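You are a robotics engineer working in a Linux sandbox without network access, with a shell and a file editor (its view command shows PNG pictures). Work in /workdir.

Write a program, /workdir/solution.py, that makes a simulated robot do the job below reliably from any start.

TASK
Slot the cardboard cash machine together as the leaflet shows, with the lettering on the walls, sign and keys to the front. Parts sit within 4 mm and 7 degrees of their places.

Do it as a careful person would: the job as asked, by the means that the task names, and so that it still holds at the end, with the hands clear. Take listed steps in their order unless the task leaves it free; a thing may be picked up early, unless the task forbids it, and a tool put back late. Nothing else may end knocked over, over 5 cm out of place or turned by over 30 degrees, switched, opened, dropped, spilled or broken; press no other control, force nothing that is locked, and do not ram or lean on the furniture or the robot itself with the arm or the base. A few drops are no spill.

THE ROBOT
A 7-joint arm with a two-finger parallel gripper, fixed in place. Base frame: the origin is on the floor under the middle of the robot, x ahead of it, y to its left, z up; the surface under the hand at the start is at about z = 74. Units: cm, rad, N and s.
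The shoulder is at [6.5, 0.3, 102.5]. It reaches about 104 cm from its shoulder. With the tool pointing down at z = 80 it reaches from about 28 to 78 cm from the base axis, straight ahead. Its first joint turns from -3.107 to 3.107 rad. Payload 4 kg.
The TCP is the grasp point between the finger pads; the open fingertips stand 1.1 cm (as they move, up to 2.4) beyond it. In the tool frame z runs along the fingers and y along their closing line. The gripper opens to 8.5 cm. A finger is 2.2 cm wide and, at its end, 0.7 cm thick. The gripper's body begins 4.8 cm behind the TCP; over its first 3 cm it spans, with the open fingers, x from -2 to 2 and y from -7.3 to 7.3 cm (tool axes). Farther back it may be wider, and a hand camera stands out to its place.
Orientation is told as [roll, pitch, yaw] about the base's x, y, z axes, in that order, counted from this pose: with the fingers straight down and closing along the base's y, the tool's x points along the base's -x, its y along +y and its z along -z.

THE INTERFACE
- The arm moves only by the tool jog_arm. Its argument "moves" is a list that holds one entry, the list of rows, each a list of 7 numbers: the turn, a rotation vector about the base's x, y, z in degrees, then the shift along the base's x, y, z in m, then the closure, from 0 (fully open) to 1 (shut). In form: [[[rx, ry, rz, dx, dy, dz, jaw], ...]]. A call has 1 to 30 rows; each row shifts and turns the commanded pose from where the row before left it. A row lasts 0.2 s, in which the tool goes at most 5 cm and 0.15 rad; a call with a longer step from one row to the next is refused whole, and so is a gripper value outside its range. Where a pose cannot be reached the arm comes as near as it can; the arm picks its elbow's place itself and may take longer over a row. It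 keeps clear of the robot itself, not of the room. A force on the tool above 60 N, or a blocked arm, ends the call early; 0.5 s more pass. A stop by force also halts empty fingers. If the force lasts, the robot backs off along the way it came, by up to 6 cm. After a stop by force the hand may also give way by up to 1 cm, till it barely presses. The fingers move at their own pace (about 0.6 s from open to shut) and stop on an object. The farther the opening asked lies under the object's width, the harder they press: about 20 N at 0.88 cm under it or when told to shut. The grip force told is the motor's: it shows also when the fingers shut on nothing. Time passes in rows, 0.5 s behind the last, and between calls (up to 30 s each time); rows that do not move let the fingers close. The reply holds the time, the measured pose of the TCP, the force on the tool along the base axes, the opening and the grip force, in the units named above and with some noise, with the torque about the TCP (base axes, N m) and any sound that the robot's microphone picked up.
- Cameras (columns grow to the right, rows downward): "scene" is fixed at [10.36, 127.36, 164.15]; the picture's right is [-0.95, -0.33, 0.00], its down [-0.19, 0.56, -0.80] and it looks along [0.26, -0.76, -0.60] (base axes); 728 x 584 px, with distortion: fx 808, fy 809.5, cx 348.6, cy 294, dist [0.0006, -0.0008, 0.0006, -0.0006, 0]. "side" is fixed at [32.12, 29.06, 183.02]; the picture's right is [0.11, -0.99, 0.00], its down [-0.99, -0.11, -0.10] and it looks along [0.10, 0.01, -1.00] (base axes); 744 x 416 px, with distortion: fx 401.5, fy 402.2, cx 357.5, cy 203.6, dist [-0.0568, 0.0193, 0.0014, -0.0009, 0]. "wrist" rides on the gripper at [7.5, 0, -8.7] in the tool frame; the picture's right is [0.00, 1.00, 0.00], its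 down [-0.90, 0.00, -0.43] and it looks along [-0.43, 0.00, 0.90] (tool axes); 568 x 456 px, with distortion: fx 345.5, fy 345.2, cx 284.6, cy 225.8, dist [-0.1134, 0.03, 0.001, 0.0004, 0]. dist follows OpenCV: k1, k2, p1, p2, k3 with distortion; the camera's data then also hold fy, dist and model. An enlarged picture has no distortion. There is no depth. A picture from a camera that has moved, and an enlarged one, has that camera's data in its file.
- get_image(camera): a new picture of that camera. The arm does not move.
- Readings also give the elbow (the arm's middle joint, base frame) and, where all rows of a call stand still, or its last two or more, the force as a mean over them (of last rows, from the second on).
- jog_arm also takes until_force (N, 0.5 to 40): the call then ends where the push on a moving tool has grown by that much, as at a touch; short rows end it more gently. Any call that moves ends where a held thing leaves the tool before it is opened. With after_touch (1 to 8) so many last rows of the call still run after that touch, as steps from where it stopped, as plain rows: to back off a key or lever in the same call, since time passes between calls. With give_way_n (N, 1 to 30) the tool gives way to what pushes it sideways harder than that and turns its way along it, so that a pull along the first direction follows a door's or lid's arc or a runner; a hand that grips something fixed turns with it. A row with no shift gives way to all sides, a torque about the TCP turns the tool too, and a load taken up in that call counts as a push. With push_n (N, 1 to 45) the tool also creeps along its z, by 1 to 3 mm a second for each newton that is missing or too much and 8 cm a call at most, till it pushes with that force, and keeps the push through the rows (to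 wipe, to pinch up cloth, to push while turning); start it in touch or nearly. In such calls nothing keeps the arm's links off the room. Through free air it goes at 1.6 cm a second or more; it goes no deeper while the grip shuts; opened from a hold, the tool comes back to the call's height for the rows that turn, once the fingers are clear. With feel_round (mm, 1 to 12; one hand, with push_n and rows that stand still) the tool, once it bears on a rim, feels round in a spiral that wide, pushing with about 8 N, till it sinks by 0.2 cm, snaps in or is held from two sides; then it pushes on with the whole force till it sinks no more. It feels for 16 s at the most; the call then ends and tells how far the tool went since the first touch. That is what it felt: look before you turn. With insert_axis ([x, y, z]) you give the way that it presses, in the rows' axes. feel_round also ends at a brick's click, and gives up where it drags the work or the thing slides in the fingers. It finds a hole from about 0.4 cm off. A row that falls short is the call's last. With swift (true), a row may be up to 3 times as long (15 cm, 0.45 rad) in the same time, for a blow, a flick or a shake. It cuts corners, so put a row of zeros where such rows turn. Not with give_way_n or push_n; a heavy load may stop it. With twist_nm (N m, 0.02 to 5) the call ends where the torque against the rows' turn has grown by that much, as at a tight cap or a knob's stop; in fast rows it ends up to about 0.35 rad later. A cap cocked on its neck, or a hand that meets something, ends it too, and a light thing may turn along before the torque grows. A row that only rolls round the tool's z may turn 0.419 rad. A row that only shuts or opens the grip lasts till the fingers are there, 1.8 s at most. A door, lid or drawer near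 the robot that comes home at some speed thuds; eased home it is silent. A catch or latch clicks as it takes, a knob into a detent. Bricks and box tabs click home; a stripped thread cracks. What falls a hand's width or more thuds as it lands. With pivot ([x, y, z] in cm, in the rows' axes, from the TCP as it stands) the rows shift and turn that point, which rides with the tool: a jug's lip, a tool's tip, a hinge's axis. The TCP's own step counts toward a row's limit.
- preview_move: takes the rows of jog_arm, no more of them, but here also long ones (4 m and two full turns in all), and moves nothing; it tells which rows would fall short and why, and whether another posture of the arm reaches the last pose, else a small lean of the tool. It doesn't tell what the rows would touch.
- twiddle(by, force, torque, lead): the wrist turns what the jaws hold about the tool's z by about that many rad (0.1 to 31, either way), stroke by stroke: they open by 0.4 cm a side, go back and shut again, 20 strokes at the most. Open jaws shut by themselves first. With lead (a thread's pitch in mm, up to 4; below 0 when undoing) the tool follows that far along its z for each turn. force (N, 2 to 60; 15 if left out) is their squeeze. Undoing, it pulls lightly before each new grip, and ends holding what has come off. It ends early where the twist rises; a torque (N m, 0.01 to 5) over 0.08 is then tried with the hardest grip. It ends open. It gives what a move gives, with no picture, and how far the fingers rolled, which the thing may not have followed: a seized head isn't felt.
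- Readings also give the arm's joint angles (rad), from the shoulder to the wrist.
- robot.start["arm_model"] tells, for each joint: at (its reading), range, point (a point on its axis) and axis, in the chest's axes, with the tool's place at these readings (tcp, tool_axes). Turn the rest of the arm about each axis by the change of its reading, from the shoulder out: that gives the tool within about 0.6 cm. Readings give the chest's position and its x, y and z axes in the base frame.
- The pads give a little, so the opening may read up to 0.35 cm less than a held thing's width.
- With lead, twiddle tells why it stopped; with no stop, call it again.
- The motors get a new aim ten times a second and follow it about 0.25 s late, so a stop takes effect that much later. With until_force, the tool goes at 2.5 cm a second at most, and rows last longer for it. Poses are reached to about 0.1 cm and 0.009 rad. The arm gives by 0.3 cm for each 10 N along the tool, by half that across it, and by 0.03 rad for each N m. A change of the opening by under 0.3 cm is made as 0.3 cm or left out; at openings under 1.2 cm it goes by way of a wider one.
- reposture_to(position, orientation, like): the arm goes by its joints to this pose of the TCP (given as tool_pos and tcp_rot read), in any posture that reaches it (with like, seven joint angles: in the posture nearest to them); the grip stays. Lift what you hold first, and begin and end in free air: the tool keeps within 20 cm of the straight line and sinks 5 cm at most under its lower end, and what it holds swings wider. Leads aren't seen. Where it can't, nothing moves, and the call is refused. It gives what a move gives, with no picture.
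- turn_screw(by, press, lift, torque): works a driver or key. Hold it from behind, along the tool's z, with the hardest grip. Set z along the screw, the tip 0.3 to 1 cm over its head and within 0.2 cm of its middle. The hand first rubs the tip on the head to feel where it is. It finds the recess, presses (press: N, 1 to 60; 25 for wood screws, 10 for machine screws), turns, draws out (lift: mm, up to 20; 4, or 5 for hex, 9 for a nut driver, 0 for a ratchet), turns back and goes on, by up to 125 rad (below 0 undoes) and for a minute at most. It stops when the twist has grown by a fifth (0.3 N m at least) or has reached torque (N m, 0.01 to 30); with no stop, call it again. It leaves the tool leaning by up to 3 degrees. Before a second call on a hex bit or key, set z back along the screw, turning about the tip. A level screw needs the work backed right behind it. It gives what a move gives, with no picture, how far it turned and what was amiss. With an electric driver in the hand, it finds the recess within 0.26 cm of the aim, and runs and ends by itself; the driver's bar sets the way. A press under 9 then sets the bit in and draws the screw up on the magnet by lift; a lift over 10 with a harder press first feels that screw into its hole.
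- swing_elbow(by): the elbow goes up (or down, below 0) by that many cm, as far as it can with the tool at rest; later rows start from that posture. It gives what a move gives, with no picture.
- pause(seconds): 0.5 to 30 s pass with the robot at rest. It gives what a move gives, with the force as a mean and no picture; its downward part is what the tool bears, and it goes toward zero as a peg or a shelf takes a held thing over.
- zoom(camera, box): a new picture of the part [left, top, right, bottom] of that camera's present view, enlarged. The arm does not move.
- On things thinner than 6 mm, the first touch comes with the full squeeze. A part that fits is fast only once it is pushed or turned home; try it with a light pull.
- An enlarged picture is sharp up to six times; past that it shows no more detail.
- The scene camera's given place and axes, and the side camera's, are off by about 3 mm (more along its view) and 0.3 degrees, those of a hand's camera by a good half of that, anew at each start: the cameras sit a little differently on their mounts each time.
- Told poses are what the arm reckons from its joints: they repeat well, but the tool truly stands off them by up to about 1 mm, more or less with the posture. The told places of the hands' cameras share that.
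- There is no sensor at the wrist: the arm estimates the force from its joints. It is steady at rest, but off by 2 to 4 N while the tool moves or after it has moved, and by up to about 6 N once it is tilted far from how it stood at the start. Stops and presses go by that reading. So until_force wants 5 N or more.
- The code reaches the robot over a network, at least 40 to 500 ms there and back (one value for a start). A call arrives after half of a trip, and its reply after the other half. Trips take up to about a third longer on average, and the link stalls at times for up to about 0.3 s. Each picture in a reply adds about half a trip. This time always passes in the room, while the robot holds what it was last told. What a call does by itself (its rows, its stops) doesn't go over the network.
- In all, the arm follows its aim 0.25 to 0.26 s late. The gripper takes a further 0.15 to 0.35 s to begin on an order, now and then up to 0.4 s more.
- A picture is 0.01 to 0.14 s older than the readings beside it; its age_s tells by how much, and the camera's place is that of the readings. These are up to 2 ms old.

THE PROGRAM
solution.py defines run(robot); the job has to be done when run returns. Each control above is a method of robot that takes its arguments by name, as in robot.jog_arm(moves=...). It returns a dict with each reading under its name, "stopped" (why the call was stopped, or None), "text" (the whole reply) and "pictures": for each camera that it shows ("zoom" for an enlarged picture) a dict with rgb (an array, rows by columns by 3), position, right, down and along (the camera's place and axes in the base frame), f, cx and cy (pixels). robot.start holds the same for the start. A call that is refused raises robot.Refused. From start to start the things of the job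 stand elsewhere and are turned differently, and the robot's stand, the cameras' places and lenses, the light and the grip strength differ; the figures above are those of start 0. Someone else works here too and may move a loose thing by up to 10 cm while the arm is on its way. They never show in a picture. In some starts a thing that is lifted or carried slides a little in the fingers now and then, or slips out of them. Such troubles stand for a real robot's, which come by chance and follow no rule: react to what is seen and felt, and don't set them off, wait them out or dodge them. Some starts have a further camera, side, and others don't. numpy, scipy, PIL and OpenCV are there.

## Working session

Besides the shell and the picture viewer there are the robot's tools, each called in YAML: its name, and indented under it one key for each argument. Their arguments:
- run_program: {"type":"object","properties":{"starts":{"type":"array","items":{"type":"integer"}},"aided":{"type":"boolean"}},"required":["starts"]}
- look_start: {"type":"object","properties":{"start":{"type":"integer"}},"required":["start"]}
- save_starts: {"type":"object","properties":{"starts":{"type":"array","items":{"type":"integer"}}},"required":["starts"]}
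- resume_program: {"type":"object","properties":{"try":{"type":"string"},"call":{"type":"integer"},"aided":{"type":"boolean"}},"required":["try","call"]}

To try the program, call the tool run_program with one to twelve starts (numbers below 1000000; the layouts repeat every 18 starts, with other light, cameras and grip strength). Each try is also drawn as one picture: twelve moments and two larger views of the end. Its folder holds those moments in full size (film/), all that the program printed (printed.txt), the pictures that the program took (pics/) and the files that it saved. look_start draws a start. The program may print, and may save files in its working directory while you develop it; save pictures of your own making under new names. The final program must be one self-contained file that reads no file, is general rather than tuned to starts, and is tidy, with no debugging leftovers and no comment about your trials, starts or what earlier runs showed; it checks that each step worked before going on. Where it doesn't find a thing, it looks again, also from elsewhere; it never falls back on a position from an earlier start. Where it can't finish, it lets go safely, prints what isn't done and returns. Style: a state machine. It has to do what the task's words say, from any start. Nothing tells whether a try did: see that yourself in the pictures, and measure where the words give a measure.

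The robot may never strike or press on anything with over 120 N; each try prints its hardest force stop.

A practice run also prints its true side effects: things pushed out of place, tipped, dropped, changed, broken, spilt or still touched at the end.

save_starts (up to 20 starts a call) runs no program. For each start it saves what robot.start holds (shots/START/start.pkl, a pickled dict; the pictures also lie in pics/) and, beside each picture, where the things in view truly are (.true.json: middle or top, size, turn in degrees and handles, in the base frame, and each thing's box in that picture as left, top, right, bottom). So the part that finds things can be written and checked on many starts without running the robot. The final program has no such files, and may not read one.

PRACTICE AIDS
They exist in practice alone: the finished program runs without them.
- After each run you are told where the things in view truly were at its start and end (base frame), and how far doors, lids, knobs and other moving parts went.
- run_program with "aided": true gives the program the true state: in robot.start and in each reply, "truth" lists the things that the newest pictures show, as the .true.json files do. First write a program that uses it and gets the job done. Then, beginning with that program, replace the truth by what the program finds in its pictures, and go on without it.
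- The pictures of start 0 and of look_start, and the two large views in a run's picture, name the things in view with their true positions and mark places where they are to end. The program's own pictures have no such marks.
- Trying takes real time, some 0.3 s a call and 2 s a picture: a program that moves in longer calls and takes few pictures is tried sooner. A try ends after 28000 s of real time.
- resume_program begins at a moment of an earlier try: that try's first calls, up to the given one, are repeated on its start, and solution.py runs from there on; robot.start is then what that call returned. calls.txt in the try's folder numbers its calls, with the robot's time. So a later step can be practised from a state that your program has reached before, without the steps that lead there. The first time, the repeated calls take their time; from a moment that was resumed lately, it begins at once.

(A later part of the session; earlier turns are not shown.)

```bash
cd /workdir; cat src/a_geom.py src/b_parts.py
```

```text
from functools import cached_property, lru_cache
from itertools import compress

import cv2
import numpy as np
from scipy.ndimage import maximum_filter1d
from scipy.optimize import least_squares
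from scipy.spatial.transform import Rotation
from scipy.special import expit

# ----------------------------------------------------------------------------
# Poses (4 x 4, cm) and solids
# ----------------------------------------------------------------------------

X, Y, Z = np.eye(3)
norm = np.linalg.norm


def unit(v):
    v = np.asarray(v, float)
    return v / np.maximum(norm(v, axis=-1, keepdims=True), 1e-12)


def thinned(rows, most):
    return rows[np.linspace(0, len(rows) - 1, most).astype(int)] if len(rows) > most else rows


def pose(p=(0, 0, 0), R=None):
    T = np.eye(4)
    T[:3, 3] = p
    if R is not None:
        T[:3, :3] = R
    return T


def turn(axis, degrees):
    return Rotation.from_rotvec(unit(axis) * np.radians(degrees)).as_matrix()


def inv(T):
    return pose(-T[:3, :3].T @ T[:3, 3], T[:3, :3].T)


def apply(T, points):
    return np.asarray(points, float) @ T[:3, :3].T + T[:3, 3]


def step(d):
    """The pose of a shift and a rotation vector, given as six numbers."""
    return pose(d[:3], Rotation.from_rotvec(d[3:]).as_matrix())


def unstep(T):
    return np.r_[T[:3, 3], Rotation.from_matrix(T[:3, :3]).as_rotvec()]


def shifted(T, d):
    return pose(d) @ T


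def apart(A, B):
    """The distance (cm) and the angle (degrees) between two poses."""
    d = unstep(inv(A) @ B)
    return norm(d[:3]), np.degrees(norm(d[3:]))


def between(A, B, share):
    """The pose that lies this share of the straight way from A to B."""
    return A @ step(unstep(inv(A) @ B) * share)


def spread(shift, degrees, axes=None, pivot=(0, 0, 0)):
    """A 6 x 6 basis of likely pose errors, along and about axes through a pivot."""
    axes = np.eye(3) if axes is None else axes
    B = np.zeros((6, 6))
    B[:3, :3] = axes * np.broadcast_to(shift, 3)
    B[3:, 3:] = axes * np.radians(np.broadcast_to(degrees, 3))
    B[:3, 3:] = np.cross(pivot, B[3:, 3:].T).T
    return B


def rect(u, v, width, height):
    w, h = width / 2, height / 2
    return [(u - w, v - h), (u + w, v - h), (u + w, v + h), (u - w, v + h)]


def circle(u, v, diameter, sides=28):
    a = np.arange(sides) * 2 * np.pi / sides
    return np.c_[u + diameter / 2 * np.cos(a), v + diameter / 2 * np.sin(a)]


def rounded(u, v, width, height, radius):
    a = np.radians([0, 30, 60, 90])
    corners = rect(u, v, width - 2 * radius, height - 2 * radius)
    return [(x + radius * np.cos(b), y + radius * np.sin(b))
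            for k, (x, y) in enumerate(corners) for b in a + np.pi * (1 + k / 2)]


class Prism:
    """An outline with holes, drawn out from lo to hi along the axis 'x', 'y' or 'z'.

    The outline's coordinates are the two other axes, in alphabetical order.
    rims: which of its two ends have edges that show.
    """

    def __init__(self, axis, lo, hi, outline, holes=(), colour='card', rims=(True, True)):
        k = 'xyz'.index(axis)
        self.axes = np.eye(3)[[i for i in range(3) if i != k] + [k]]
        self.lo, self.hi, self.colour, self.rims = lo, hi, colour, rims
        starts, ends, before = [], [], []
        for i, loop in enumerate([outline, *holes]):
            a = np.array(loop, float)
            if (cv2.contourArea(a.astype(np.float32), True) > 0) != (i == 0):
                a = a[::-1]
            starts.append(a)
            ends.append(np.roll(a, -1, 0))
            before.append(np.roll(a, 1, 0))
        self.a, self.b, before = np.vstack(starts), np.vstack(ends), np.vstack(before)
        self.out = unit((self.b - self.a)[:, ::-1] * [1, -1])
        self.out_before = unit((self.a - before)[:, ::-1] * [1, -1])
        self.low, self.high = np.r_[self.a.min(0), lo], np.r_[self.a.max(0), hi]

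    def lift(self, uv, w):
        return np.c_[uv, np.broadcast_to(w, len(uv))] @ self.axes

    def encloses(self, uv):
        u, v = uv[:, :1], uv[:, 1:2]
        (au, av), (bu, bv) = self.a.T, self.b.T
        crossing = ((av > v) != (bv > v)) & (u < au + (v - av) * (bu - au) / (bv - av + 1e-12))
        return crossing.sum(1) % 2 == 1

    def gaps(self, points):
        """The distance of each point from the solid, negative inside it."""
        p = points @ self.axes.T
        e = self.b - self.a
        d = p[:, None, :2] - self.a
        t = np.clip((d * e).sum(2) / (e * e).sum(1), 0, 1)
        side = norm(d - t[..., None] * e, axis=2).min(1) * np.where(self.encloses(p), -1, 1)
        cap = np.maximum(self.lo - p[:, 2], p[:, 2] - self.hi)
        return np.hypot(side.clip(0), cap.clip(0)) + np.minimum(np.maximum(side, cap), 0)

    def blocks(self, points, eye):
        """Whether the solid lies between each point and the eye."""
        p = points @ self.axes.T
        d = self.axes @ eye - p
        d[np.abs(d) < 1e-9] = 1e-9
        t = np.sort([(self.low + 0.01 - p) / d, (self.high - 0.01 - p) / d], 0)
        t0, t1 = t[0].max(1).clip(0.04 / norm(d, axis=1)), t[1].min(1).clip(None, 1)
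        hit = t0 < t1
        if hit.any():
            s = p[hit, :2] + t0[hit, None] * d[hit, :2]
            r = (t1 - t0)[hit, None] * d[hit, :2]
            e, g = self.b - self.a, self.a - s[:, None]
            det = r[:, :1] * e[:, 1] - r[:, 1:] * e[:, 0] + 1e-12
            along = (g[..., 0] * e[:, 1] - g[..., 1] * e[:, 0]) / det
            on = (g[..., 0] * r[:, 1:] - g[..., 1] * r[:, :1]) / det
            hit[hit] = self.encloses(s) | ((along > 0) & (along < 1) & (on > 0) & (on < 1)).any(1)
        return hit

    def edges(self, spacing):
        """Points on the convex edges, each with its direction and its two faces' normals."""
        rows = []
        up = self.axes[2]
        a0, a1 = self.lift(self.a, self.lo), self.lift(self.a, self.hi)
        run, out = self.lift(self.b - self.a, 0), self.lift(self.out, 0)
        before = self.lift(self.out_before, 0)
        for i in range(len(self.a)):
            lines = list(compress([(a0[i], run[i], -up, out[i]), (a1[i], run[i], up, out[i])], self.rims))
            if before[i] @ run[i] < 0:
                lines.append((a0[i], a1[i] - a0[i], before[i], out[i]))
            for start, d, n1, n2 in lines:
                n = max(1, round(norm(d) / spacing))
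                rows += [(start + d * (j + 0.5) / n, unit(d), n1, n2) for j in range(n)]
        return np.array(rows)

    def skin(self, spacing):
        """Points on the faces, each with its normal."""
        n = np.maximum(2, np.round((self.high - self.low) / spacing)).astype(int)
        u, v, w = (self.low[i] + (np.arange(n[i]) + 0.5) / n[i] * (self.high - self.low)[i]
                   for i in range(3))
        uv = np.stack(np.meshgrid(u, v), -1).reshape(-1, 2)
        uv = uv[self.encloses(uv)]
        rows = [(p, s * self.axes[2]) for h, s in ((self.lo, -1), (self.hi, 1))
                for p in self.lift(uv, h)]
        ends = np.cumsum(norm(self.b - self.a, axis=1))
        for s in np.arange(spacing / 2, ends[-1], spacing):
            i = np.searchsorted(ends, s)
            at = self.b[i] - unit(self.b[i] - self.a[i]) * (ends[i] - s)
            rows += [(np.r_[at, h] @ self.axes, np.r_[self.out[i], 0] @ self.axes) for h in w]
        return np.array(rows)


def box(x, y, z, colour='card'):
    return Prism('z', z[0], z[1], rect(np.mean(x), np.mean(y), np.ptp(x), np.ptp(y)), colour=colour)


def soft_box(middle, size, radius, colour):
    """The three prisms that make up a box with rounded edges."""
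    return [Prism(axis, middle[k] - size[k] / 2 + radius, middle[k] + size[k] / 2 - radius,
                  rounded(*np.delete(middle, k), *np.delete(size, k), radius), colour=colour, rims=(False, False))
            for k, axis in enumerate('xyz')]


class Shape:
    """A rigid body made of prisms. Each prism in `paint` colours the surface within it."""

    def __init__(self, *prisms, spacing=0.3, paint=()):
        self.prisms, self.spacing, self.paint = prisms, spacing, paint
        self.corners = np.vstack([p.lift(p.a, h) for p in prisms for h in (p.lo, p.hi)])
        self.low, self.high = self.corners.min(0), self.corners.max(0)

    @cached_property
    def edges(self):
        return np.vstack([self.exposed(p, p.edges(self.spacing)) for p in self.prisms])

    @cached_property
    def skin(self):
        """Points on the surface with their normals, and the names of their colours."""
        skins = [self.exposed(p, p.skin(2 * self.spacing)) for p in self.prisms]
        rows = np.vstack(skins)
        colours = np.array([p.colour for p, s in zip(self.prisms, skins) for _ in s], object)
        for patch in self.paint:
            colours[patch.gaps(rows[:, 0]) < 0] = patch.colour
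        return rows, colours

    def exposed(self, prism, rows):
        for other in self.prisms:
            if other is not prism:
                rows = rows[other.gaps(rows[:, 0]) > -0.01]
        return rows

    def gaps(self, T, points, within=2.0):
        """The points' distances from the body at the pose T, told up to a limit."""
        p = apply(inv(T), points)
        gap = np.full(len(p), within)
        close = np.flatnonzero(((p > self.low - within) & (p < self.high + within)).all(1))
        for prism in self.prisms if len(close) else ():
            q = p[close] @ prism.axes.T
            near = close[((q > prism.low - within) & (q < prism.high + within)).all(1)]
            if len(near):
                gap[near] = np.minimum(gap[near], prism.gaps(p[near]))
        return gap

    def blocks(self, T, points, eye):
        back = inv(T)
        p, eye = apply(back, points), apply(back, eye)
        lowest, highest = np.minimum(p.min(0), eye), np.maximum(p.max(0), eye)
        if (lowest > self.high).any() or (highest < self.low).any():
            return np.zeros(len(p), bool)
        return np.any([prism.blocks(p, eye) for prism in self.prisms], 0)


class Group:
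    """Several bodies, each a shape with its pose, taken as one."""

    def __init__(self, bodies):
        self.bodies = list(bodies)
        self.edges = np.vstack([shape.edges @ T[:3, :3].T + np.outer([1, 0, 0, 0], T[:3, 3])
                                for shape, T in self.bodies])

    def blocks(self, T, points, eye):
        return np.any([shape.blocks(T @ at, points, eye) for shape, at in self.bodies], 0)


class Obstacles:
    """Bodies that a moving shape has to keep clear of."""

    def __init__(self, bodies):
        self.bodies = list(bodies)
        self.points = Group(self.bodies).edges[:, 0]
        corners = [apply(T, shape.corners) for shape, T in self.bodies]
        self.low, self.high = (np.array([f(c, 0) for c in corners]) for f in (np.min, np.max))

    def gap(self, shape, T, within):
        """The least distance of the shape at the pose T from them, told up to a limit."""
        corners = apply(T, shape.corners)
        low, high = corners.min(0) - within, corners.max(0) + within
        near = self.points[((self.points > low) & (self.points < high)).all(1)]
        gap = shape.gaps(T, near, within).min(initial=within)
        for i in np.flatnonzero(((self.high > low) & (self.low < high)).all(1)):
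            body, at = self.bodies[i]
            gap = min(gap, body.gaps(at, corners, within).min())
        return gap

    def gaps(self, points, within):
        """The points' distances from them, told up to a limit."""
        flat = points.reshape(-1, 3)
        return np.min([shape.gaps(T, flat, within) for shape, T in self.bodies], 0).reshape(points.shape[:-1])

# ----------------------------------------------------------------------------
# The kit. Its frame: origin in the middle of the base's top, x to the back,
# y to the left. Each part has these axes when it sits in its place.
# ----------------------------------------------------------------------------

MAT, TABLE = -1.8, -2.6
BOARD = 0.3


def notch(u, edge, end, width=0.68):
    """A slot with a flared mouth, for an outline that runs along `edge` toward lower u."""
    w, flare = width / 2, edge + 0.5 * np.sign(end - edge)
    return [(u + w + 0.2, edge), (u + w, flare), (u + w, end),
            (u - w, end), (u - w, flare), (u - w - 0.2, edge)]


def tab(u, edge, end, width):
    """A tab with cut corners, for an outline that runs along `edge` toward lower u."""
    w, cut = width / 2, end - 0.4 * np.sign(end - edge)
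    return [(u + w, edge), (u + w, cut), (u + w - 0.2, end),
            (u - w + 0.2, end), (u - w, cut), (u - w, edge)]


def cross_wall(height, slots, holes=()):
    h = height / 2
    outline = [(10.2, -h), *notch(8.5, -h, slots - h), *notch(-8.5, -h, slots - h),
               (-10.2, -h), (-10.2, h), (10.2, h)]
    return Shape(Prism('x', -BOARD, BOARD, outline, holes))


BASE_SLOTS = [rect(x, y, 3.06, 0.65) for x in (-4.2, 4.2) for y in (-8.5, 8.5)] \
    + [rect(-2.25, y, 5.06, 0.65) for y in (6.8, -0.45)]
POCKETS = {'red': (4.5, -4.03, 1.82, 2.75), 'yellow': (-2.82, -3.15, 6.3, 2.31),
           'blue': (-2.82, -6.35, 6.3, 1.92)}
PEG = (4.8, 3.0)
BASE = Shape(Prism('z', -0.6, 0, rounded(0, 0, 17.65, 22.43, 0.5),
                   BASE_SLOTS + [rect(*p) for p in POCKETS.values()]),
             Prism('z', 0, 3.6, circle(*PEG, 0.6, 16), rims=(True, False)))
BASE.edges = BASE.edges[BASE.edges[:, 0, 2] > -0.01]

BATTERY = Shape(Prism('z', -2.38, 2.0, rounded(0, 0, 1.7, 2.6, 0.2), colour='red'),
                *(Prism('z', 2.0, 2.4, circle(0, y, 0.7, 12), colour='any', rims=(False, False))
                  for y in (-0.65, 0.65)), spacing=0.15, paint=[box((-1, 1), (-2, 2), (1, 3), 'any')])
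MOTOR = Shape(*soft_box((-1.26, 0, 0), (3.63, 2.2, 1.9), 0.2, 'yellow'),
              Prism('x', 0.555, 2.63, circle(0, 0, 1.92), colour='metal'),
              Prism('x', 2.63, 3.08, circle(0, 0, 1.92), colour='metal', rims=(False, True)), spacing=0.15)
ROLL = Shape(Prism('z', -1.5, 1.5, circle(0, 0, 2.43), [circle(0, 0, 0.8, 16)], 'white'), spacing=0.15)
SLEEVE = Shape(Prism('z', -2.7, 2.7, rect(0, 0, 6.2, 1.8), [rect(0, 0, 5.15, 0.55)]), spacing=0.2,
               paint=[box((-4, 4), (-1, 1), (2.65, 3), 'blue')])
MONEY = Shape(box((-4, 4), (-2.6, 2.6), (-0.6, 0.6), 'mint'), spacing=0.2,
              paint=[box((-0.8, 0.8), (-3, 3), (-1, 1), 'any')])
KEYS = Shape(Prism('z', -0.3, 0.6, rounded(0, 0, 4.4, 5.6, 0.3)),
             Prism('z', -0.6, -0.28, rounded(0, 0, 4.2, 5.4, 0.3), rims=(True, False)),
             *(Prism('z', 0.6, 0.602, rounded(x, y, 1.25, 1.15, 0.3), rims=(False, True))
               for x in (-1.35, 0, 1.35) for y in (-0.5, 0.75, 2)),
             spacing=0.2, paint=[box((-1.9, 0.3), (-2.5, -1.5), (0.55, 1), 'green')])
BEARER = Shape(Prism('y', -BOARD, BOARD, [
    (3.6, 2.6), *notch(2.2, 2.6, 0.65, 0.66), *notch(-2.2, 2.6, 0.65, 0.66), (-3.6, 2.6),
    (-3.6, -1.4), *tab(0, -1.4, -2.55, 5.0)[::-1], (3.6, -1.4)]), spacing=0.15)
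ROLLER = Shape(Prism('y', -4.4, 4.4, circle(0, 0, 0.6, 16)), Prism('y', -3.15, 3.15, circle(0, 0, 1.66)),
               *(Prism('y', y - 0.42, y + 0.42, circle(0, 0, 1.8), colour='red')
                 for y in 1.22 * np.arange(-2, 3)), spacing=0.2)
SIDE = Shape(Prism('y', -BOARD, BOARD, np.add((0, -6.92), [
    (7.8, 14), *notch(6.6, 14, 11), *tab(4.8, 14, 15, 1.6), *notch(3, 14, 11), (1.8, 14), (1.8, 6),
    *tab(-2.5, 6, 7, 2.4), *notch(-6.6, 6, 3), (-7.8, 6), (-7.8, 0),
    *tab(-4.2, 0, -1.15, 3)[::-1], *tab(4.2, 0, -1.15, 3)[::-1], (7.8, 0)])), spacing=0.2)
FRONT = cross_wall(6, 3, [rect(3.2, 0.48, 5.8, 0.75)])
BACK = cross_wall(14, 11)
SCREEN = cross_wall(8, 5)
KNOB = (0.2, 5.8)
DECK_HOLES = [rect(0.65, y, 2.52, 0.74) for y in (-8.5, 8.5)] + [rect(0.35, -6.35, 5.2, 0.5)]
DECK = Shape(Prism('z', -0.3, 0.3, rect(0, 0, 9.3, 20.4), DECK_HOLES + [rect(0.15, 0.5, 4.52, 5.72)]),
             Prism('z', -0.28, 0, rect(0.15, 0.5, 4.7, 5.9), rims=(False, False)),
             Prism('z', 0.3, 1.8, circle(*KNOB, 1.8), rims=(True, False)))
CARD = Shape(Prism('y', -0.15, 0.15, [(-2.5, 4.1), (2.5, 4.1), *tab(0, 0, -4.1, 5)[1:-1]], colour='purple'),
             spacing=0.15)
ROOF = Shape(Prism('z', -0.3, 0.3, rect(0, 0, 5.8, 20.4),
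                   [rect(0, y, 1.72, 0.74) for y in (-8.5, 8.5)] + [rect(0, 0, 0.65, 4.05)]))
SIGN = Shape(Prism('x', -BOARD, BOARD, [(4.5, -1.12), *tab(0, -1.12, -2.27, 4), (-4.5, -1.12),
                                        (-4.5, 2.28), (4.5, 2.28)], colour='orange'), spacing=0.2)


def rails(x, y, axis, length, gap=0.36):
    """The two low rails between which a panel stands."""
    spans = [((-length / 2, length / 2), s * np.array([gap, gap + 0.8])) for s in (-1, 1)]
    return [box(x + np.array(u), y + np.array(v), (MAT, MAT + 0.9))
            for u, v in (s if axis == 'x' else s[::-1] for s in spans)]


FIXTURES = Shape(
    box((-8.8, 8.8), (-11.2, 11.2), (MAT, -0.6)),
    *(box((s * 8.85, s * 9.7), (-6.6, 6.6), (MAT, -0.9)) for s in (-1, 1)),
    *(box((-5.2, 5.2), (s * 11.25, s * 12.1), (MAT, -0.9)) for s in (-1, 1)),
    *(r for x in (0, 5, 10) for r in rails(x, -29, 'y', 16.4)),
    *(r for y in (25.3, 29.5) for r in rails(-15, y, 'x', 5.8)),
    *(r for y in (34, 38.5) for r in rails(-12, y, 'x', 12.5)),
    *rails(-6.1, 19, 'y', 7.2), *rails(-15.4, -32.4, 'x', 4, 0.2),
    *(box((x - 0.85, x + 0.85), (y - 0.3, y + 0.3), (MAT, 0)) for x in (-18, -13) for y in (13.7, 21.3)),
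    spacing=0.6)
CUTTING_MAT = Shape(box((-21.3, 12.1), (-40.9, 40.7), (TABLE, MAT)), spacing=0.6)
ROOM = Shape(box((-40, 60), (-90, 90), (TABLE - 5, TABLE)),
             Prism('y', -22, 24, [(17, TABLE), (30, 30), (45, TABLE)]), spacing=3)


def faces(axes, size, middle=(0, 0, 0)):
    """Pinches across a block. A pinch is the prism between the pads, with its pose on the part."""
    return [(Prism('xyz'[k], -size[k] / 2, size[k] / 2, rect(0, 0, *np.delete(size, k) - 0.2)), pose(middle))
            for k in map('xyz'.index, axes)]


def diameters(diameter, height, middle=(0, 0, 0)):
    """Pinches across an upright cylinder."""
    prism = Prism('y', -diameter / 2, diameter / 2, rect(0, 0, 0.3, height - 0.2))
    return [(prism, pose(middle, turn(Z, a))) for a in range(0, 180, 20)]


class Part:
    """A part of the kit.

    place: where its middle belongs. entry: how far above that it begins to engage.
    play: how far it may be off along x and y and still go in. hosts: the parts that take it.
    rack: where the kit has it standing, if it has a rack. pinches: how it can be held, by
    default by its faces. twins: turns that leave it the same. shy: how far to the front
    of its place it comes down, to pass a wall. detour: a way in that spares the arm's reach.
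    """

    def __init__(self, name, shape, place, entry, play, hosts=(), rack=None, pinches=None,
                 twins=(np.eye(3),), shy=0.0, detour=None):
        self.name, self.shape, self.place, self.play, self.hosts = name, shape, pose(place), play, hosts
        self.rack = None if rack is None else pose(rack)
        self.pinches = pinches or [(shape.prisms[0], np.eye(4))]
        self.twins, self.shy = [pose(R=R) for R in twins], shy
        self.ways = [np.array([*way, (0, 0, 0)], float) for way in ([(0, 0, entry)], detour) if way]


HALF_TURNS = [turn(Z, 0), turn(Z, 180)]
ALL_TURNS = [turn(Z, a) @ turn(X, b) for a in range(0, 360, 60) for b in (0, 180)]
BEARERS, SIDES = ('right bearer', 'left bearer'), ('right side wall', 'left side wall')

# In the order of the leaflet.
PARTS = [
    Part('battery', BATTERY, (*POCKETS['red'][:2], 1.8), 0.6, (0.08, 0.08),
         pinches=faces('xy', (1.7, 2.6, 4.4), (0, 0, -0.2)), twins=HALF_TURNS),
    Part('motor', MOTOR, (*POCKETS['yellow'][:2], 0.35), 0.6, (0.08, 0.08),
         pinches=faces('yz', (3.5, 2.2, 1.9), (-1.25, 0, 0))),
    Part('receipt roll', ROLL, (*PEG, 1.5), 4.0, (0.2, 0.2), pinches=diameters(2.4, 3), twins=ALL_TURNS),
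    Part('card sleeve', SLEEVE, (*POCKETS['blue'][:2], 2.1), 0.6, (0.08, 0.08),
         pinches=faces('xy', (6.2, 1.8, 5.4)), twins=HALF_TURNS),
    *(Part(name, BEARER, (-2.25, y, 1.4), 1.15, (0.18, 0.07), rack=(-15, rack, MAT + 2.55))
      for name, y, rack in zip(BEARERS, (-0.45, 6.8), (25.3, 29.5))),
    *(Part(f'{name} roller', ROLLER, (x, 3.175, 2.35), 1.95, (0.15, 0.12), BEARERS, (rack, 17.5, -0.3),
           faces('x', (1.8, 5.8, 0.5))) for name, x, rack in (('back', -0.05, -18), ('front', -4.45, -13))),
    Part('money', MONEY, (-2.1, 3.175, 3.85), 0.75, (0.15, 0.15), pinches=faces('xy', (8, 5.2, 1.2)),
         twins=HALF_TURNS),
    *(Part(name, SIDE, (0, y, 6.92), 1.15, (0.18, 0.07), rack=(-12, rack, MAT + 8.07))
      for name, y, rack in zip(SIDES, (-8.5, 8.5), (34, 38.5))),
    Part('front wall', FRONT, (-6.6, 0, 3), 6, (0.15, 0.15), SIDES, (0, -29, MAT + 3)),
    Part('back wall', BACK, (6.6, 0, 7), 14, (0.15, 0.15), SIDES, (10, -29, MAT + 7),
         detour=[(-2.4, 0, 15), (-2.4, 0, 12), (0, 0, 5.5)]),
    Part('screen', SCREEN, (3, 0, 10), 8, (0.15, 0.15), SIDES, (5, -29, MAT + 4)),
    Part('deck', DECK, (-3.15, 0, 6.3), 1.0, (0.15, 0.09), SIDES, (5.8, 28.5, -0.3),
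         diameters(1.8, 1.4, (*KNOB, 1)), shy=1.0),
    Part('card', CARD, (-2.82, -6.35, 3.9), 6.8, (0.12, 0.11), ('deck',), (-15.4, -32.4, MAT + 4.1)),
    Part('key block', KEYS, (-3, 0.5, 6.9), 0.3, (0.08, 0.08), ('deck',), pinches=faces('xy', (4.4, 5.6, 1.2))),
    Part('roof', ROOF, (4.8, 0, 14.3), 1.0, (0.18, 0.09), SIDES, (-6.7, -29, -0.3), faces('x', (5.8, 20.4, 0.6))),
    Part('sign', SIGN, (4.8, 0, 15.72), 1.15, (0.07, 0.18), ('roof',), (-6.1, 19, MAT + 2.27)),
]


# ----------------------------------------------------------------------------
# The hand, in the tool's frame
# ----------------------------------------------------------------------------

OPEN = 8.5


def tip(width):
    """How far the fingertips stand beyond the TCP at this opening."""
    return np.sqrt(5.75 ** 2 - (3.7 - (OPEN - width) / 2) ** 2) - 3.3


def pad_prisms(width):
    t = tip(width)
    outline = [(-1.1, t - 3.75), (1.1, t - 3.75), *rounded(0, t - 1, 2.2, 2, 0.37)[8:]]
    return [Prism('y', *sorted((s * width / 2, s * (width / 2 + 0.64))), outline) for s in (-1, 1)]


def finger_prisms(width):
    h, t = width / 2, tip(width)
    link = np.array([(h + 0.1, t - 3.8), (h + 1.4, t - 3.8), (h + 1.4, t - 4.7), (2, -8), (0.6, -8),
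                     (h + 0.1, t - 4.8)])
    outer = np.array([(h + 0.7, t - 3.7), (h + 2.9, t - 4.3), (h + 3.2, t - 4.9), (6.8, t - 9),
                      (6.5, t - 10.3), (3, -9), (h + 0.7, t - 5.2)])
    rib = np.array(rect(h + 1.0, t - 2.4, 0.8, 3.6))
    return pad_prisms(width) + [Prism('x', -x, x, outline * (s, 1)) for s in (-1, 1)
                                for x, outline in ((0.8, rib), (1.7, link), (1.2, outer))]


PALM = [Prism('x', -2, 2, [(-2.2, -4.8), (2.2, -4.8), (4.2, -8), (4.2, -10.2), (-4.2, -10.2), (-4.2, -8)]),
        Prism('z', -33, -10.1, circle(0, 0, 8, 12)), box((-5.4, -3), (-1.7, 1.7), (-12, -8.2)),
        box((3, 7.7), (-4.6, 4.6), (-16.5, -14))]
EYE = (7.5, 0, -8.7)
LENS = box((3.5, 9.8), (-1.7, 1.7), (-12.2, -8.2))


@lru_cache(None)
def hand(width, lens=True):
    return Shape(*finger_prisms(width), *PALM, *[LENS] * lens)


PADS = Shape(*pad_prisms(OPEN), spacing=0.15)
```

```bash
cd /workdir; cat src/c_vision.py
```

```text
# ----------------------------------------------------------------------------
# Pictures, and fitting shapes to their edges
# ----------------------------------------------------------------------------

class View:
    """A picture with its camera. `mount` corrects the camera's told pose."""

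    def __init__(self, picture, mount=None, hand=()):
        axes = np.array([picture[k] for k in ('right', 'down', 'along')], float).T
        self.told = pose(picture['position'], Rotation.from_matrix(axes).as_matrix())
        self.T = self.told if mount is None else self.told @ mount
        self.f = np.array([picture['f'], picture.get('fy', picture['f'])])
        self.centre = np.array([picture['cx'], picture['cy']])
        self.dist = picture.get('dist')
        self.rgb = cv2.GaussianBlur(np.asarray(picture['rgb'], np.float32), (0, 0), 0.7)
        self.size = np.array(self.rgb.shape[1::-1])
        self.hand = list(hand)

    @property
    def eye(self):
        return self.T[:3, 3]

    def project(self, points, T=None):
        p = apply(inv(self.T if T is None else T), points)
        xy = p[..., :2] / np.maximum(p[..., 2:], 1e-3)
        if self.dist is not None:
            k1, k2, p1, p2 = self.dist[:4]
            x, y = xy[..., 0], xy[..., 1]
            r2 = np.minimum(x * x + y * y, 2.0)
            xy = xy * (1 + k1 * r2 + k2 * r2 * r2)[..., None] + np.stack(
                [2 * p1 * x * y + p2 * (r2 + 2 * x * x), p1 * (r2 + 2 * y * y) + 2 * p2 * x * y], -1)
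        return xy * self.f + self.centre

    def onto(self, pixels, height):
        """The points at this height that the pixels show."""
        xy = (np.reshape(pixels, (-1, 2)) - self.centre) / self.f
        if self.dist is not None:
            xy = cv2.undistortPoints(xy[:, None], np.eye(3), np.array(self.dist, float))[:, 0]
        rays = np.c_[xy, np.ones(len(xy))] @ self.T[:3, :3].T
        return self.eye + rays * ((height - self.eye[2]) / rays[:, 2:])

    def shows(self, pixels, margin=3):
        return ((pixels > margin) & (pixels < self.size - 1 - margin)).all(-1)

    def sample(self, pixels, image=None):
        at = np.asarray(pixels, np.float32)
        return cv2.remap(self.rgb if image is None else image, at[..., 0], at[..., 1],
                         cv2.INTER_LINEAR, borderMode=cv2.BORDER_REPLICATE)

    def sees(self, points, bodies):
        """Which points are in the picture and hidden neither by a body nor by the hand."""
        seen = self.shows(self.project(points))
        for shape, T in [*bodies, *self.hand]:
            if seen.any():
                seen[seen] = ~shape.blocks(T, points[seen], self.eye)
        return seen


class Edges:
    """The picture's contrast across each visible edge point of a shape."""

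    def __init__(self, view, shape, T, basis, bodies, most):
        self.view = view
        p, along, n1, n2 = shape.edges.transpose(1, 0, 2)
        to_eye = unit(apply(inv(T), view.eye) - p)
        f1, f2 = (n1 * to_eye).sum(1), (n2 * to_eye).sum(1)
        outline = f1 * f2 < 0
        crease = (np.minimum(f1, f2) > 0.12) & ((n1 * n2).sum(1) < 0.75)
        i = np.flatnonzero((outline | crease) & (np.abs((along * to_eye).sum(1)) < 0.97))
        i = thinned(i[view.shows(view.project(apply(T, p[i])))], 3 * most)
        i = thinned(i[view.sees(apply(T, p[i]), [(shape, T), *bodies])], most)
        self.points = p[i]
        if not len(i):
            return
        self.pixels = view.project(apply(T, self.points))
        tangent = view.project(apply(T, self.points + 0.1 * along[i])) - self.pixels
        self.normals = unit(tangent[:, ::-1] * [1, -1])
        outward = view.project(apply(T, self.points + 0.05 * (n1 + n2)[i])) - self.pixels
        self.normals *= np.where((outward * self.normals).sum(1) < 0, -1, 1)[:, None]
        self.slopes = np.stack([self.offsets(T @ step(b * 0.05), self.pixels) / 0.05
                                for b in basis.T], 1)
        magnification = view.f[0] / norm(apply(T, self.points) - view.eye, axis=1)
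        self.noise = np.hypot(0.5, 0.01 * magnification)
        self.blur = max(1.0, self.noise.mean())
        self.reach = int(np.clip(3 * np.percentile(norm(self.slopes, axis=1), 90), 6 * self.blur, 90))
        line = self.pixels[:, None] + np.arange(-self.reach - 1, self.reach + 2)[:, None] \
            * self.normals[:, None]
        profile = np.mean([view.sample(line + s * tangent[:, None]) for s in (-1, -0.5, 0, 0.5, 1)], 0)
        change = norm(profile[:, 2:] - profile[:, :-2], axis=2)
        self.contrast = change / (profile[:, 1:-1].mean(2) + 60) * view.shows(line[:, 1:-1], 1)
        self.response = self.contrast / (self.contrast + 0.12)

    def offsets(self, T, pixels):
        return ((self.view.project(apply(T, self.points)) - pixels) * self.normals).sum(1)

    def score(self, trials, blur):
        """The summed response for each trial error of the pose."""
        r = self.response
        if blur > 1:
            r = cv2.GaussianBlur(maximum_filter1d(r, int(blur) | 1, axis=1), (0, 1), blur / 2)
        at = np.clip(np.rint(self.slopes @ trials.T) + self.reach, 0, 2 * self.reach).astype(int)
        return np.take_along_axis(r, at, 1).sum(0)

    def peaks(self, expected, width):
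        """The offset and the strength of the best edge near each expected offset."""
        c = self.contrast
        left, mid, right = c[:, :-2], c[:, 1:-1], c[:, 2:]
        at = np.arange(1, 2 * self.reach) - self.reach \
            + 0.5 * (left - right) / np.minimum(left - 2 * mid + right, -1e-6)
        strength = self.response[:, 1:-1] * ((mid >= left) & (mid > right) & (mid > 0.035))
        worth = strength * np.exp(-0.5 * ((at - expected[:, None]) / width) ** 2)
        rows, best = np.arange(len(c)), worth.argmax(1)
        return at[rows, best], worth[rows, best]


class Fit:
    """A shape's pose, refined from a guess so that its edges meet those in the views.

    basis: the guess's likely errors, in the shape's frame (see spread).
    support: the share of the visible edge points that found an edge. merit: how well they did.
    doubt: what is left of the basis after the fit. seed: above 0, the search sets out from a random pose.
    """

    def __init__(self, shape, guess, basis, views, bodies=(), most=260, seed=0):
        rng = np.random.default_rng(seed)
        total = rng.normal(size=basis.shape[1]) * 0.8 * (seed > 0)
        self.T, self.support, self.merit, self.count, self.doubt = guess @ step(basis @ total), 0.0, 0.0, 0, basis
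        self.matches = []
        for scale in (1.0, 0.25, 0.0):
            sets = [Edges(v, shape, self.T, basis * max(scale, 0.05), bodies, most) for v in views]
            sets = [s for s in sets if len(s.points)]
            if not sets:
                return
            u = self.search(sets, total, scale, rng) if scale else np.zeros_like(total)
            u = self.settle(sets, u, total, max(scale, 0.05), basis)
            total += u * max(scale, 0.05)
            self.T = self.T @ step(basis @ u * max(scale, 0.05))
        self.merit -= 0.002 * total @ total

    @classmethod
    def best(cls, *arguments):
        """The best of several fits that set out from different poses."""
        return max((cls(*arguments, seed=seed) for seed in range(8)), key=lambda fit: fit.merit)

    @staticmethod
    def search(sets, total, scale, rng):
        """Sample poses, ever closer round the best ones."""
        count = sum(len(s.points) for s in sets)
        size = np.median(np.concatenate([norm(s.slopes, axis=1) for s in sets]))
        best = np.zeros((1, len(total)))
        for width in (1.2, 0.5, 0.22, 0.1, 0.05):
            trials = best[rng.integers(len(best), size=700)] + width * rng.normal(size=(700, len(total)))
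            trials = np.vstack([best, trials])
            score = sum(s.score(trials, 0.4 * width * size) for s in sets) / count
            score -= 0.004 * ((total + scale * trials) ** 2).sum(1)
            best = trials[np.argsort(-score)[:24 if width > 0.2 else 6]]
        return best[0]

    def settle(self, sets, u, total, scale, basis):
        """Weighted least squares on the nearest edges. Each view may see the shape a little fat."""
        n = len(u)
        own = np.repeat(np.eye(len(sets)), [len(s.points) for s in sets], 0)
        noise = np.concatenate([s.noise for s in sets])
        slopes = np.hstack([np.vstack([s.slopes for s in sets]), own * noise[:, None]])
        trust = 1 / noise ** 2 / (own @ np.maximum(1, own.sum(0) / 50))
        prior = np.r_[np.full(n, scale), np.ones(len(sets))]
        u = np.r_[u, np.zeros(len(sets))]
        for width in (2.5, 1.8, 1.3, 1.3, 1.3):
            expected = np.split(slopes @ u, np.cumsum(own.sum(0)).astype(int)[:-1])
            found = [s.peaks(e, width * s.blur) for s, e in zip(sets, expected)]
            at, worth = (np.concatenate(v) for v in zip(*found))
            weighted = slopes.T * worth * trust
            hessian = weighted @ slopes + np.diag(prior ** 2)
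            u = np.linalg.solve(hessian, weighted @ at - np.r_[scale * total, np.zeros(len(sets))])
        self.count, self.support, self.merit = len(at), np.mean(worth > 0.15), worth.mean()
        self.doubt = basis * scale @ np.linalg.cholesky(np.linalg.inv(hessian)[:n, :n])
        self.matches = [(s.view, s.points, s.pixels + s.normals * a[:, None], s.normals, w)
                        for s, (a, w) in zip(sets, found)]
        return u[:n]


def calibrate(sightings, T, pads):
    """The base's pose and the correction of the hand camera's mount.

    sightings: (view, fit) of the base from several sides; pads: (view, fit, tool pose).
    """
    def error(view, fit, body, mount, shift, degrees):
        d = unstep(inv(fit.T) @ view.T @ inv(view.told @ mount) @ body)
        noise = np.hstack([fit.doubt, spread(shift, degrees, pivot=apply(inv(fit.T), view.eye))])
        return np.linalg.solve(np.linalg.cholesky(noise @ noise.T), d)

    def misfit(d):
        body, mount = T @ step(d[:6]), step(d[6:])
        return np.concatenate([*(error(v, f, body, mount, 0.05, 0.06) for v, f in sightings),
                               *(error(v, f, tool, mount, 0.015, 0.1) for v, f, tool in pads),
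                               unstep(body)[3:5] / 0.0005, d[6:9] / 0.3, d[9:] / 0.005])

    d = least_squares(misfit, np.zeros(12), loss='soft_l1', f_scale=2, x_scale=[1, 1, 1, .03, .03, .03] * 2).x
    return T @ step(d[:6]), step(d[6:])
```

```bash
cd /workdir; cat src/d_arm.py src/e_plan.py
```

```text
# ----------------------------------------------------------------------------
# The arm
# ----------------------------------------------------------------------------

DOWN = np.diag([-1.0, 1.0, -1.0])
UPPER_ARM, FOREARM, WRIST = 42.08, 31.43, 30.95
FIRM = 15.0


class Setback(Exception):
    """A step did not work as planned."""


@lru_cache(None)
def limb(length):
    return Shape(Prism('z', -5, length + 5, circle(0, 0, 12, 8)))


class Chain:
    """The arm's kinematics, from the model that the robot tells."""

    def __init__(self, start):
        model = start['arm_model']
        chest = pose(start['chest position'], np.array(start['chest axes']).T)
        self.at, self.range = np.array(model['at']), np.array(model['range'])
        self.points = apply(chest, model['point'])
        self.axes = unit(np.array(model['axis']) @ chest[:3, :3].T)
        self.tool = chest @ pose(model['tcp'], Rotation.from_matrix(np.array(model['tool_axes']).T).as_matrix())
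        self.shoulder = np.r_[self.points[0, :2], self.points[1, 2]]

    def stretch(self, tools):
        """For tool poses and a raised elbow: the wrist's distance from the shoulder, its bend and its roll."""
        y, z = tools[..., :3, 1], tools[..., :3, 2]
        out = tools[..., :3, 3] - WRIST * z - self.shoulder
        distance = norm(out, axis=-1, keepdims=True)
        up = unit(Z - unit(out) * unit(out)[..., 2:])
        along = (FOREARM ** 2 - UPPER_ARM ** 2 + distance ** 2) / (2 * distance)
        forearm = unit(along * unit(out) - np.sqrt((FOREARM ** 2 - along ** 2).clip(0)) * up)
        hinge = np.cross(up, out)
        hinge = unit(hinge - (forearm + z) * (hinge * z).sum(-1, keepdims=True)
                     / (1 + (forearm * z).sum(-1, keepdims=True)))
        roll = np.arctan2((np.cross(hinge, y) * z).sum(-1), -(hinge * y).sum(-1))
        swivel = np.cross(forearm, z)
        roll_alone = np.arctan2((np.cross(swivel, y) * z).sum(-1), -(swivel * y).sum(-1))
        bend = np.arccos((forearm * z).sum(-1).clip(-1, 1))
        return distance[..., 0], bend, np.where(bend > 0.5, roll_alone, roll)

    def within_reach(self, T, nearest, farthest):
        """The pose, shifted level toward the shoulder or away from it as far as the reach demands."""
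        out = T[:3, 3] - WRIST * T[:3, 2] - self.shoulder
        level = np.sqrt(max(np.clip(norm(out), nearest, farthest) ** 2 - out[2] ** 2, 0))
        return shifted(T, np.r_[unit(out[:2]) * level - out[:2], 0])

    def forward(self, joints):
        """The tool's pose, and a point on each joint's axis with its direction."""
        T, points, axes = np.eye(4), [], []
        for p, a, R in zip(self.points, self.axes,
                           Rotation.from_rotvec(self.axes * (joints - self.at)[:, None]).as_matrix()):
            points.append(apply(T, p))
            axes.append(T[:3, :3] @ a)
            T = T @ pose(p - R @ p, R)
        return T @ self.tool, np.array(points), np.array(axes)

    def limbs(self, joints):
        """The arm's links as bodies, from the stand to the wrist."""
        points = self.forward(joints)[1]
        ends = [self.shoulder - 40 * Z, self.shoulder, points[3], points[5]]
        return [(limb(round(norm(b - a))), pose(a, Rotation.align_vectors([b - a], [Z])[0].as_matrix()))
                for a, b in zip(ends, ends[1:])]

    def solve(self, goal, joints):
        """Joint angles near the given ones that reach the goal, or None."""
        for _ in range(80):
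            T, points, axes = self.forward(joints)
            error = np.r_[(goal - T)[:3, 3] / 30, Rotation.from_matrix(goal[:3, :3] @ T[:3, :3].T).as_rotvec()]
            if norm(error) < 0.001:
                return joints
            J = np.vstack([np.cross(axes, T[:3, 3] - points).T / 30, axes.T])
            change = J.T @ np.linalg.solve(J @ J.T + 1e-4 * np.eye(6), error)
            joints = np.clip(joints + change * min(1, 0.3 / np.abs(change).max()), *self.range.T)
        return None

    def upright(self, goal):
        """A posture for the goal with the elbow up and the joints clear of their stops."""
        heading = np.arctan2(*(goal[:2, 3] - self.shoulder[:2])[::-1])
        found = [self.solve(goal, np.array([heading + e / 2, 0.6, e, 1.2, -e / 2, 1.2, last]))
                 for e in (0, 0.5, -0.5) for last in (-2, 0, 2)]
        return min((q for q in found if q is not None), default=None, key=lambda q: abs(q[2]) + 0.2 * abs(q[4])
                   - 4 * min(0.3, np.minimum(q - self.range[:, 0], self.range[:, 1] - q).min()))


class Arm:
    """Moves the tool through poses, and keeps the latest readings."""

    def __init__(self, robot):
        self.robot, self.chain, self.jaw = robot, Chain(robot.start), 0.0
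        self.stiffnesses = []
        self.note(robot.start)

    def note(self, reply):
        self.tool = pose(reply['tool_pos'], Rotation.from_euler('xyz', reply['tcp_rot']).as_matrix() @ DOWN)
        self.reading, self.joints = self.tool, np.array(reply['joint angles'])
        self.width, self.squeeze = reply['gripper_width'], reply['grip_force']

    def rows(self, poses, stride, radians):
        rows, last = [], self.tool
        for T in poses:
            shift = (T - last)[:3, 3]
            rotation = Rotation.from_matrix(T[:3, :3] @ last[:3, :3].T).as_rotvec()
            n = max(1, int(np.ceil(max(norm(shift) / stride, norm(rotation) / radians))))
            rows += [np.r_[np.degrees(rotation) / n, shift / 100 / n, self.jaw].tolist()] * n
            last = T
        return rows

    def reaches(self, way, then=()):
        """Whether the arm can follow the way, and then go through further poses."""
        rows = self.rows([*thinned(np.array(way), 30 - len(then)), *then], 100, 3.2)
        return 'fall short' not in self.robot.preview_move(moves=[rows])['text']

    def move(self, *poses, stride=4.6, **options):
        """Go through the poses. Tells whether nothing stopped the arm."""
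        rows = self.rows(poses, stride, 0.145)
        for i in range(0, len(rows), 30):
            reply = self.robot.jog_arm(moves=[rows[i:i + 30]], **options)
            self.note(reply)
            if reply['stopped'] or 'out of reach' in reply['text']:
                return False
        return True

    def set_jaw(self, width):
        """The opening for the moves to come; at 0 the fingers shut on what is between them."""
        self.jaw = float(np.clip(1 - width / 8.55, 0, 1)) if width < OPEN else 0.0

    def grip(self, width):
        self.set_jaw(width)
        self.move(self.tool)

    def pinch(self, width):
        """Close on a thing with a force that card can bear. Tells whether the fingers hold it.

        The force grows with how far the opening lies under the width; each grip shows how fast.
        """
        under = FIRM / np.median(self.stiffnesses or [60])
        for _ in range(3):
            self.grip(width - 0.045 - under)
            if self.squeeze < 1.5 or not max(0.12, width - 0.4) < self.width < width + 0.25:
                return False
            if self.jaw < 1:
                self.stiffnesses.append(np.clip(self.squeeze / under, 17, 80))
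            if self.squeeze > 0.6 * FIRM:
                break
            under = min(under * FIRM / self.squeeze, under + 0.5)
            self.grip(width + 0.4)
        return self.squeeze > 3

    def reposture(self, goal):
        joints = self.chain.upright(goal)
        if joints is None:
            raise Setback('no posture reaches the goal')
        angles = Rotation.from_matrix(goal[:3, :3] @ DOWN).as_euler('xyz')
        self.note(self.robot.reposture_to(position=goal[:3, 3].tolist(), orientation=angles.tolist(),
                                          like=joints.tolist()))


class Eyes:
    """Takes pictures, and keeps what is known of the cameras' true poses."""

    def __init__(self, robot, arm):
        self.robot, self.arm = robot, arm
        self.lenses = {name: View(robot.start['pictures'][name]) for name in ('wrist', 'scene')}
        self.mounts = {name: np.eye(4) for name in self.lenses}
        self.on_hand, self.discords = inv(arm.tool) @ self.lenses['wrist'].told, []

    def camera(self, name, tool):
        return (tool @ self.on_hand if name == 'wrist' else self.lenses[name].told) @ self.mounts[name]

    def pixels(self, name, points, tool):
        return self.lenses[name].project(points, self.camera(name, tool))

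    def discord(self, position):
        """How far the hand camera's told places steadily lie from where the arm's readings put them."""
        tool = self.arm.reading
        self.discords.append(np.c_[tool[:3, :3], np.eye(3), position - (tool @ self.on_hand)[:3, 3]])
        rows = np.vstack(self.discords)
        return rows[-3:, :6] @ np.linalg.lstsq(rows[:, :6], rows[:, 6], rcond=0.02)[0]

    def look(self, name, points=None):
        """A view of a camera: whole, or enlarged round the points."""
        if points is None:
            picture = self.robot.get_image(camera=name)['pictures'][name]
        else:
            size = self.lenses[name].size
            pixels = self.pixels(name, points, self.arm.tool).clip(0, size)
            low, high = pixels.min(0), pixels.max(0)
            half = size * np.clip(((high - low + 8) / size).max(), 1 / 6, 0.98) / 2
            middle = np.clip((low + high) / 2, half, size - half)
            box = np.rint(np.r_[middle - half, middle + half]).astype(int).tolist()
            picture = self.robot.zoom(camera=name, box=box)['pictures']['zoom']
        if name == 'wrist':
            picture = {**picture, 'position': picture['position'] - self.discord(np.array(picture['position']))}
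        view = View(picture, self.mounts[name])
        if name == 'wrist':
            self.arm.tool = view.told @ inv(self.on_hand)
        view.hand = [(hand(round(self.arm.width, 1), name != 'wrist'), self.arm.tool)]
        if name != 'wrist':
            view.hand += self.arm.chain.limbs(self.arm.joints)
        return view


# ----------------------------------------------------------------------------
# Ways through the air
# ----------------------------------------------------------------------------

NEAREST, FARTHEST = 25.5, 73.0
SURFACE = 74.0
CRUISE = SURFACE + 8.5


def swing_and_twist(T):
    """The tool's lean from straight down, as a rotation vector, and its turn about the vertical."""
    lean = unit(np.cross(-Z, T[:3, 2])) * np.arccos(np.clip(-T[2, 2], -1, 1))
    R = Rotation.from_rotvec(-lean).as_matrix() @ T[:3, :3] @ DOWN
    return lean, np.arctan2(R[1, 0], R[0, 0])


class Pilot:
    """Brings the hand, with what it holds, to a pose: up, across and down."""

    def __init__(self, arm):
        self.arm, self.chain = arm, arm.chain

    def legs(self, start, goal, height, turns):
        (lean0, twist0), (lean1, twist1) = swing_and_twist(start), swing_and_twist(goal)
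        twist = (twist1 - twist0 + np.pi) % (2 * np.pi) - np.pi + 2 * np.pi * turns
        a, b = (shifted(T, (0, 0, max(0, height - T[2, 3]))) for T in (start, goal))
        n = int(np.ceil(max(norm((b - a)[:3, 3]) / 4.2, np.hypot(twist, norm(lean1 - lean0)) / 0.135, 1)))
        far = np.clip(self.chain.stretch(np.array([start, goal]))[0] + (0.5, 0), 71.5, FARTHEST + 0.2)
        near = np.clip(self.chain.stretch(np.array([start, goal]))[0], 0, 29)

        def limited(T, share):
            return self.chain.within_reach(T, *(np.interp(share, (0, 1), v) for v in (near, far)))

        def vertical(A, B, share):
            count = int(np.ceil(abs(B[2, 3] - A[2, 3]) / 4.2))
            return [limited(between(A, B, (i + 1) / count), share) for i in range(count)]

        across = []
        for s in np.arange(1, n + 1) / n:
            lean = Rotation.from_rotvec(lean0 + s * (lean1 - lean0)).as_matrix()
            across.append(limited(pose((a + s * (b - a))[:3, 3],
                                       lean @ turn(Z, np.degrees(twist0 + s * twist)) @ DOWN), s))
        return vertical(start, a, 0), across, vertical(b, goal, 1)

    def plan(self, start, goal, turns, movers, obstacles):
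        """The lowest way that is clear. movers: shapes with their poses in the tool's frame."""
        def gaps(T):
            return np.array([obstacles.gap(shape, T @ at, 1.6) for shape, at in movers])

        def hanging(T):
            return T[2, 3] - min(apply(T @ at, shape.corners)[:, 2].min() for shape, at in movers)

        first, last = (np.minimum(gaps(T), 0.4) - 0.12 for T in (start, goal))
        lowest = max(start[2, 3], goal[2, 3])
        if norm((goal - start)[:2, 3]) > 4:
            lowest = max(lowest, CRUISE + max(hanging(start), hanging(goal)))
        for height in lowest + np.arange(0, 32, 2.0):
            up, across, down = self.legs(start, goal, height, turns)
            legs = (([start, *up][-1:] + across, 1.5), (up, first), (down, last))
            if all((gaps(T) > need).all() for leg, need in legs for T in leg):
                return [*up, *up[-1:], *across, *across[-1:], *down][:-1] + [goal]
        return None

    def ways(self, goal):
        """Whole turns to add to the shortest twist, the likeliest first."""
        start = self.arm.tool
        twist = (swing_and_twist(goal)[1] - swing_and_twist(start)[1] + np.pi) % (2 * np.pi) - np.pi
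        wrists = [T[:3, 3] - WRIST * T[:3, 2] - self.chain.shoulder for T in (start, goal)]
        heading = np.diff(np.unwrap([np.arctan2(w[1], w[0]) for w in wrists]))[0]
        roll = self.arm.joints[6] + self.arm.joints[4] * np.cos(self.arm.joints[5]) + twist - heading
        return sorted((0, -1, 1), key=lambda turns: abs(roll + 2 * np.pi * turns) + 0.1 * abs(turns))[:2]

    def fly(self, goal, obstacles, movers, then=()):
        """Go to the goal in a posture from which the poses in `then` can be reached."""
        for turns in self.ways(goal):
            way = self.plan(self.arm.tool, goal, turns, movers, obstacles)
            if way and self.arm.reaches(way, then):
                return self.arm.move(*way)
        return self.fly_by_joints(goal, obstacles, movers, then)

    def fly_by_joints(self, goal, obstacles, movers, then):
        """Change the posture high above everything, then come down."""
        height = obstacles.high[1:, 2].max() + 10 + max(norm(s.high - s.low) for s, _ in movers[1:] or [(PADS, 0)])
        high = [self.chain.within_reach(shifted(T, (0, 0, max(0, height - T[2, 3]))), 32, 62)
                for T in (self.arm.tool, goal)]
        way = self.plan(self.arm.tool, high[0], 0, movers, obstacles)
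        if way is None or not self.arm.move(*way):
            return False
        self.arm.reposture(high[1])
        way = self.plan(self.arm.tool, goal, 0, movers, obstacles)
        if way is None or not self.arm.reaches(way, then):
            raise Setback('no clear way for the arm')
        return self.arm.move(*way)

    def vantage(self, target, distance, heading, camera):
        """A tool pose from which the hand's camera has the target above the fingers in its picture."""
        R = turn(Z, heading) @ DOWN
        T = pose(-R @ (distance * unit((-0.25, 0, 1)) + camera[:3, 3]), R)
        axis = np.cross(Z, self.chain.shoulder - target)
        leaning = np.array([pose(target, turn(axis, lean)) @ T for lean in sorted(range(-24, 49, 4), key=abs)])
        reach, bend, _ = self.chain.stretch(leaning)
        return leaning[np.argmax((reach > 30) & (reach < 71) & (bend < 1.9))]
```

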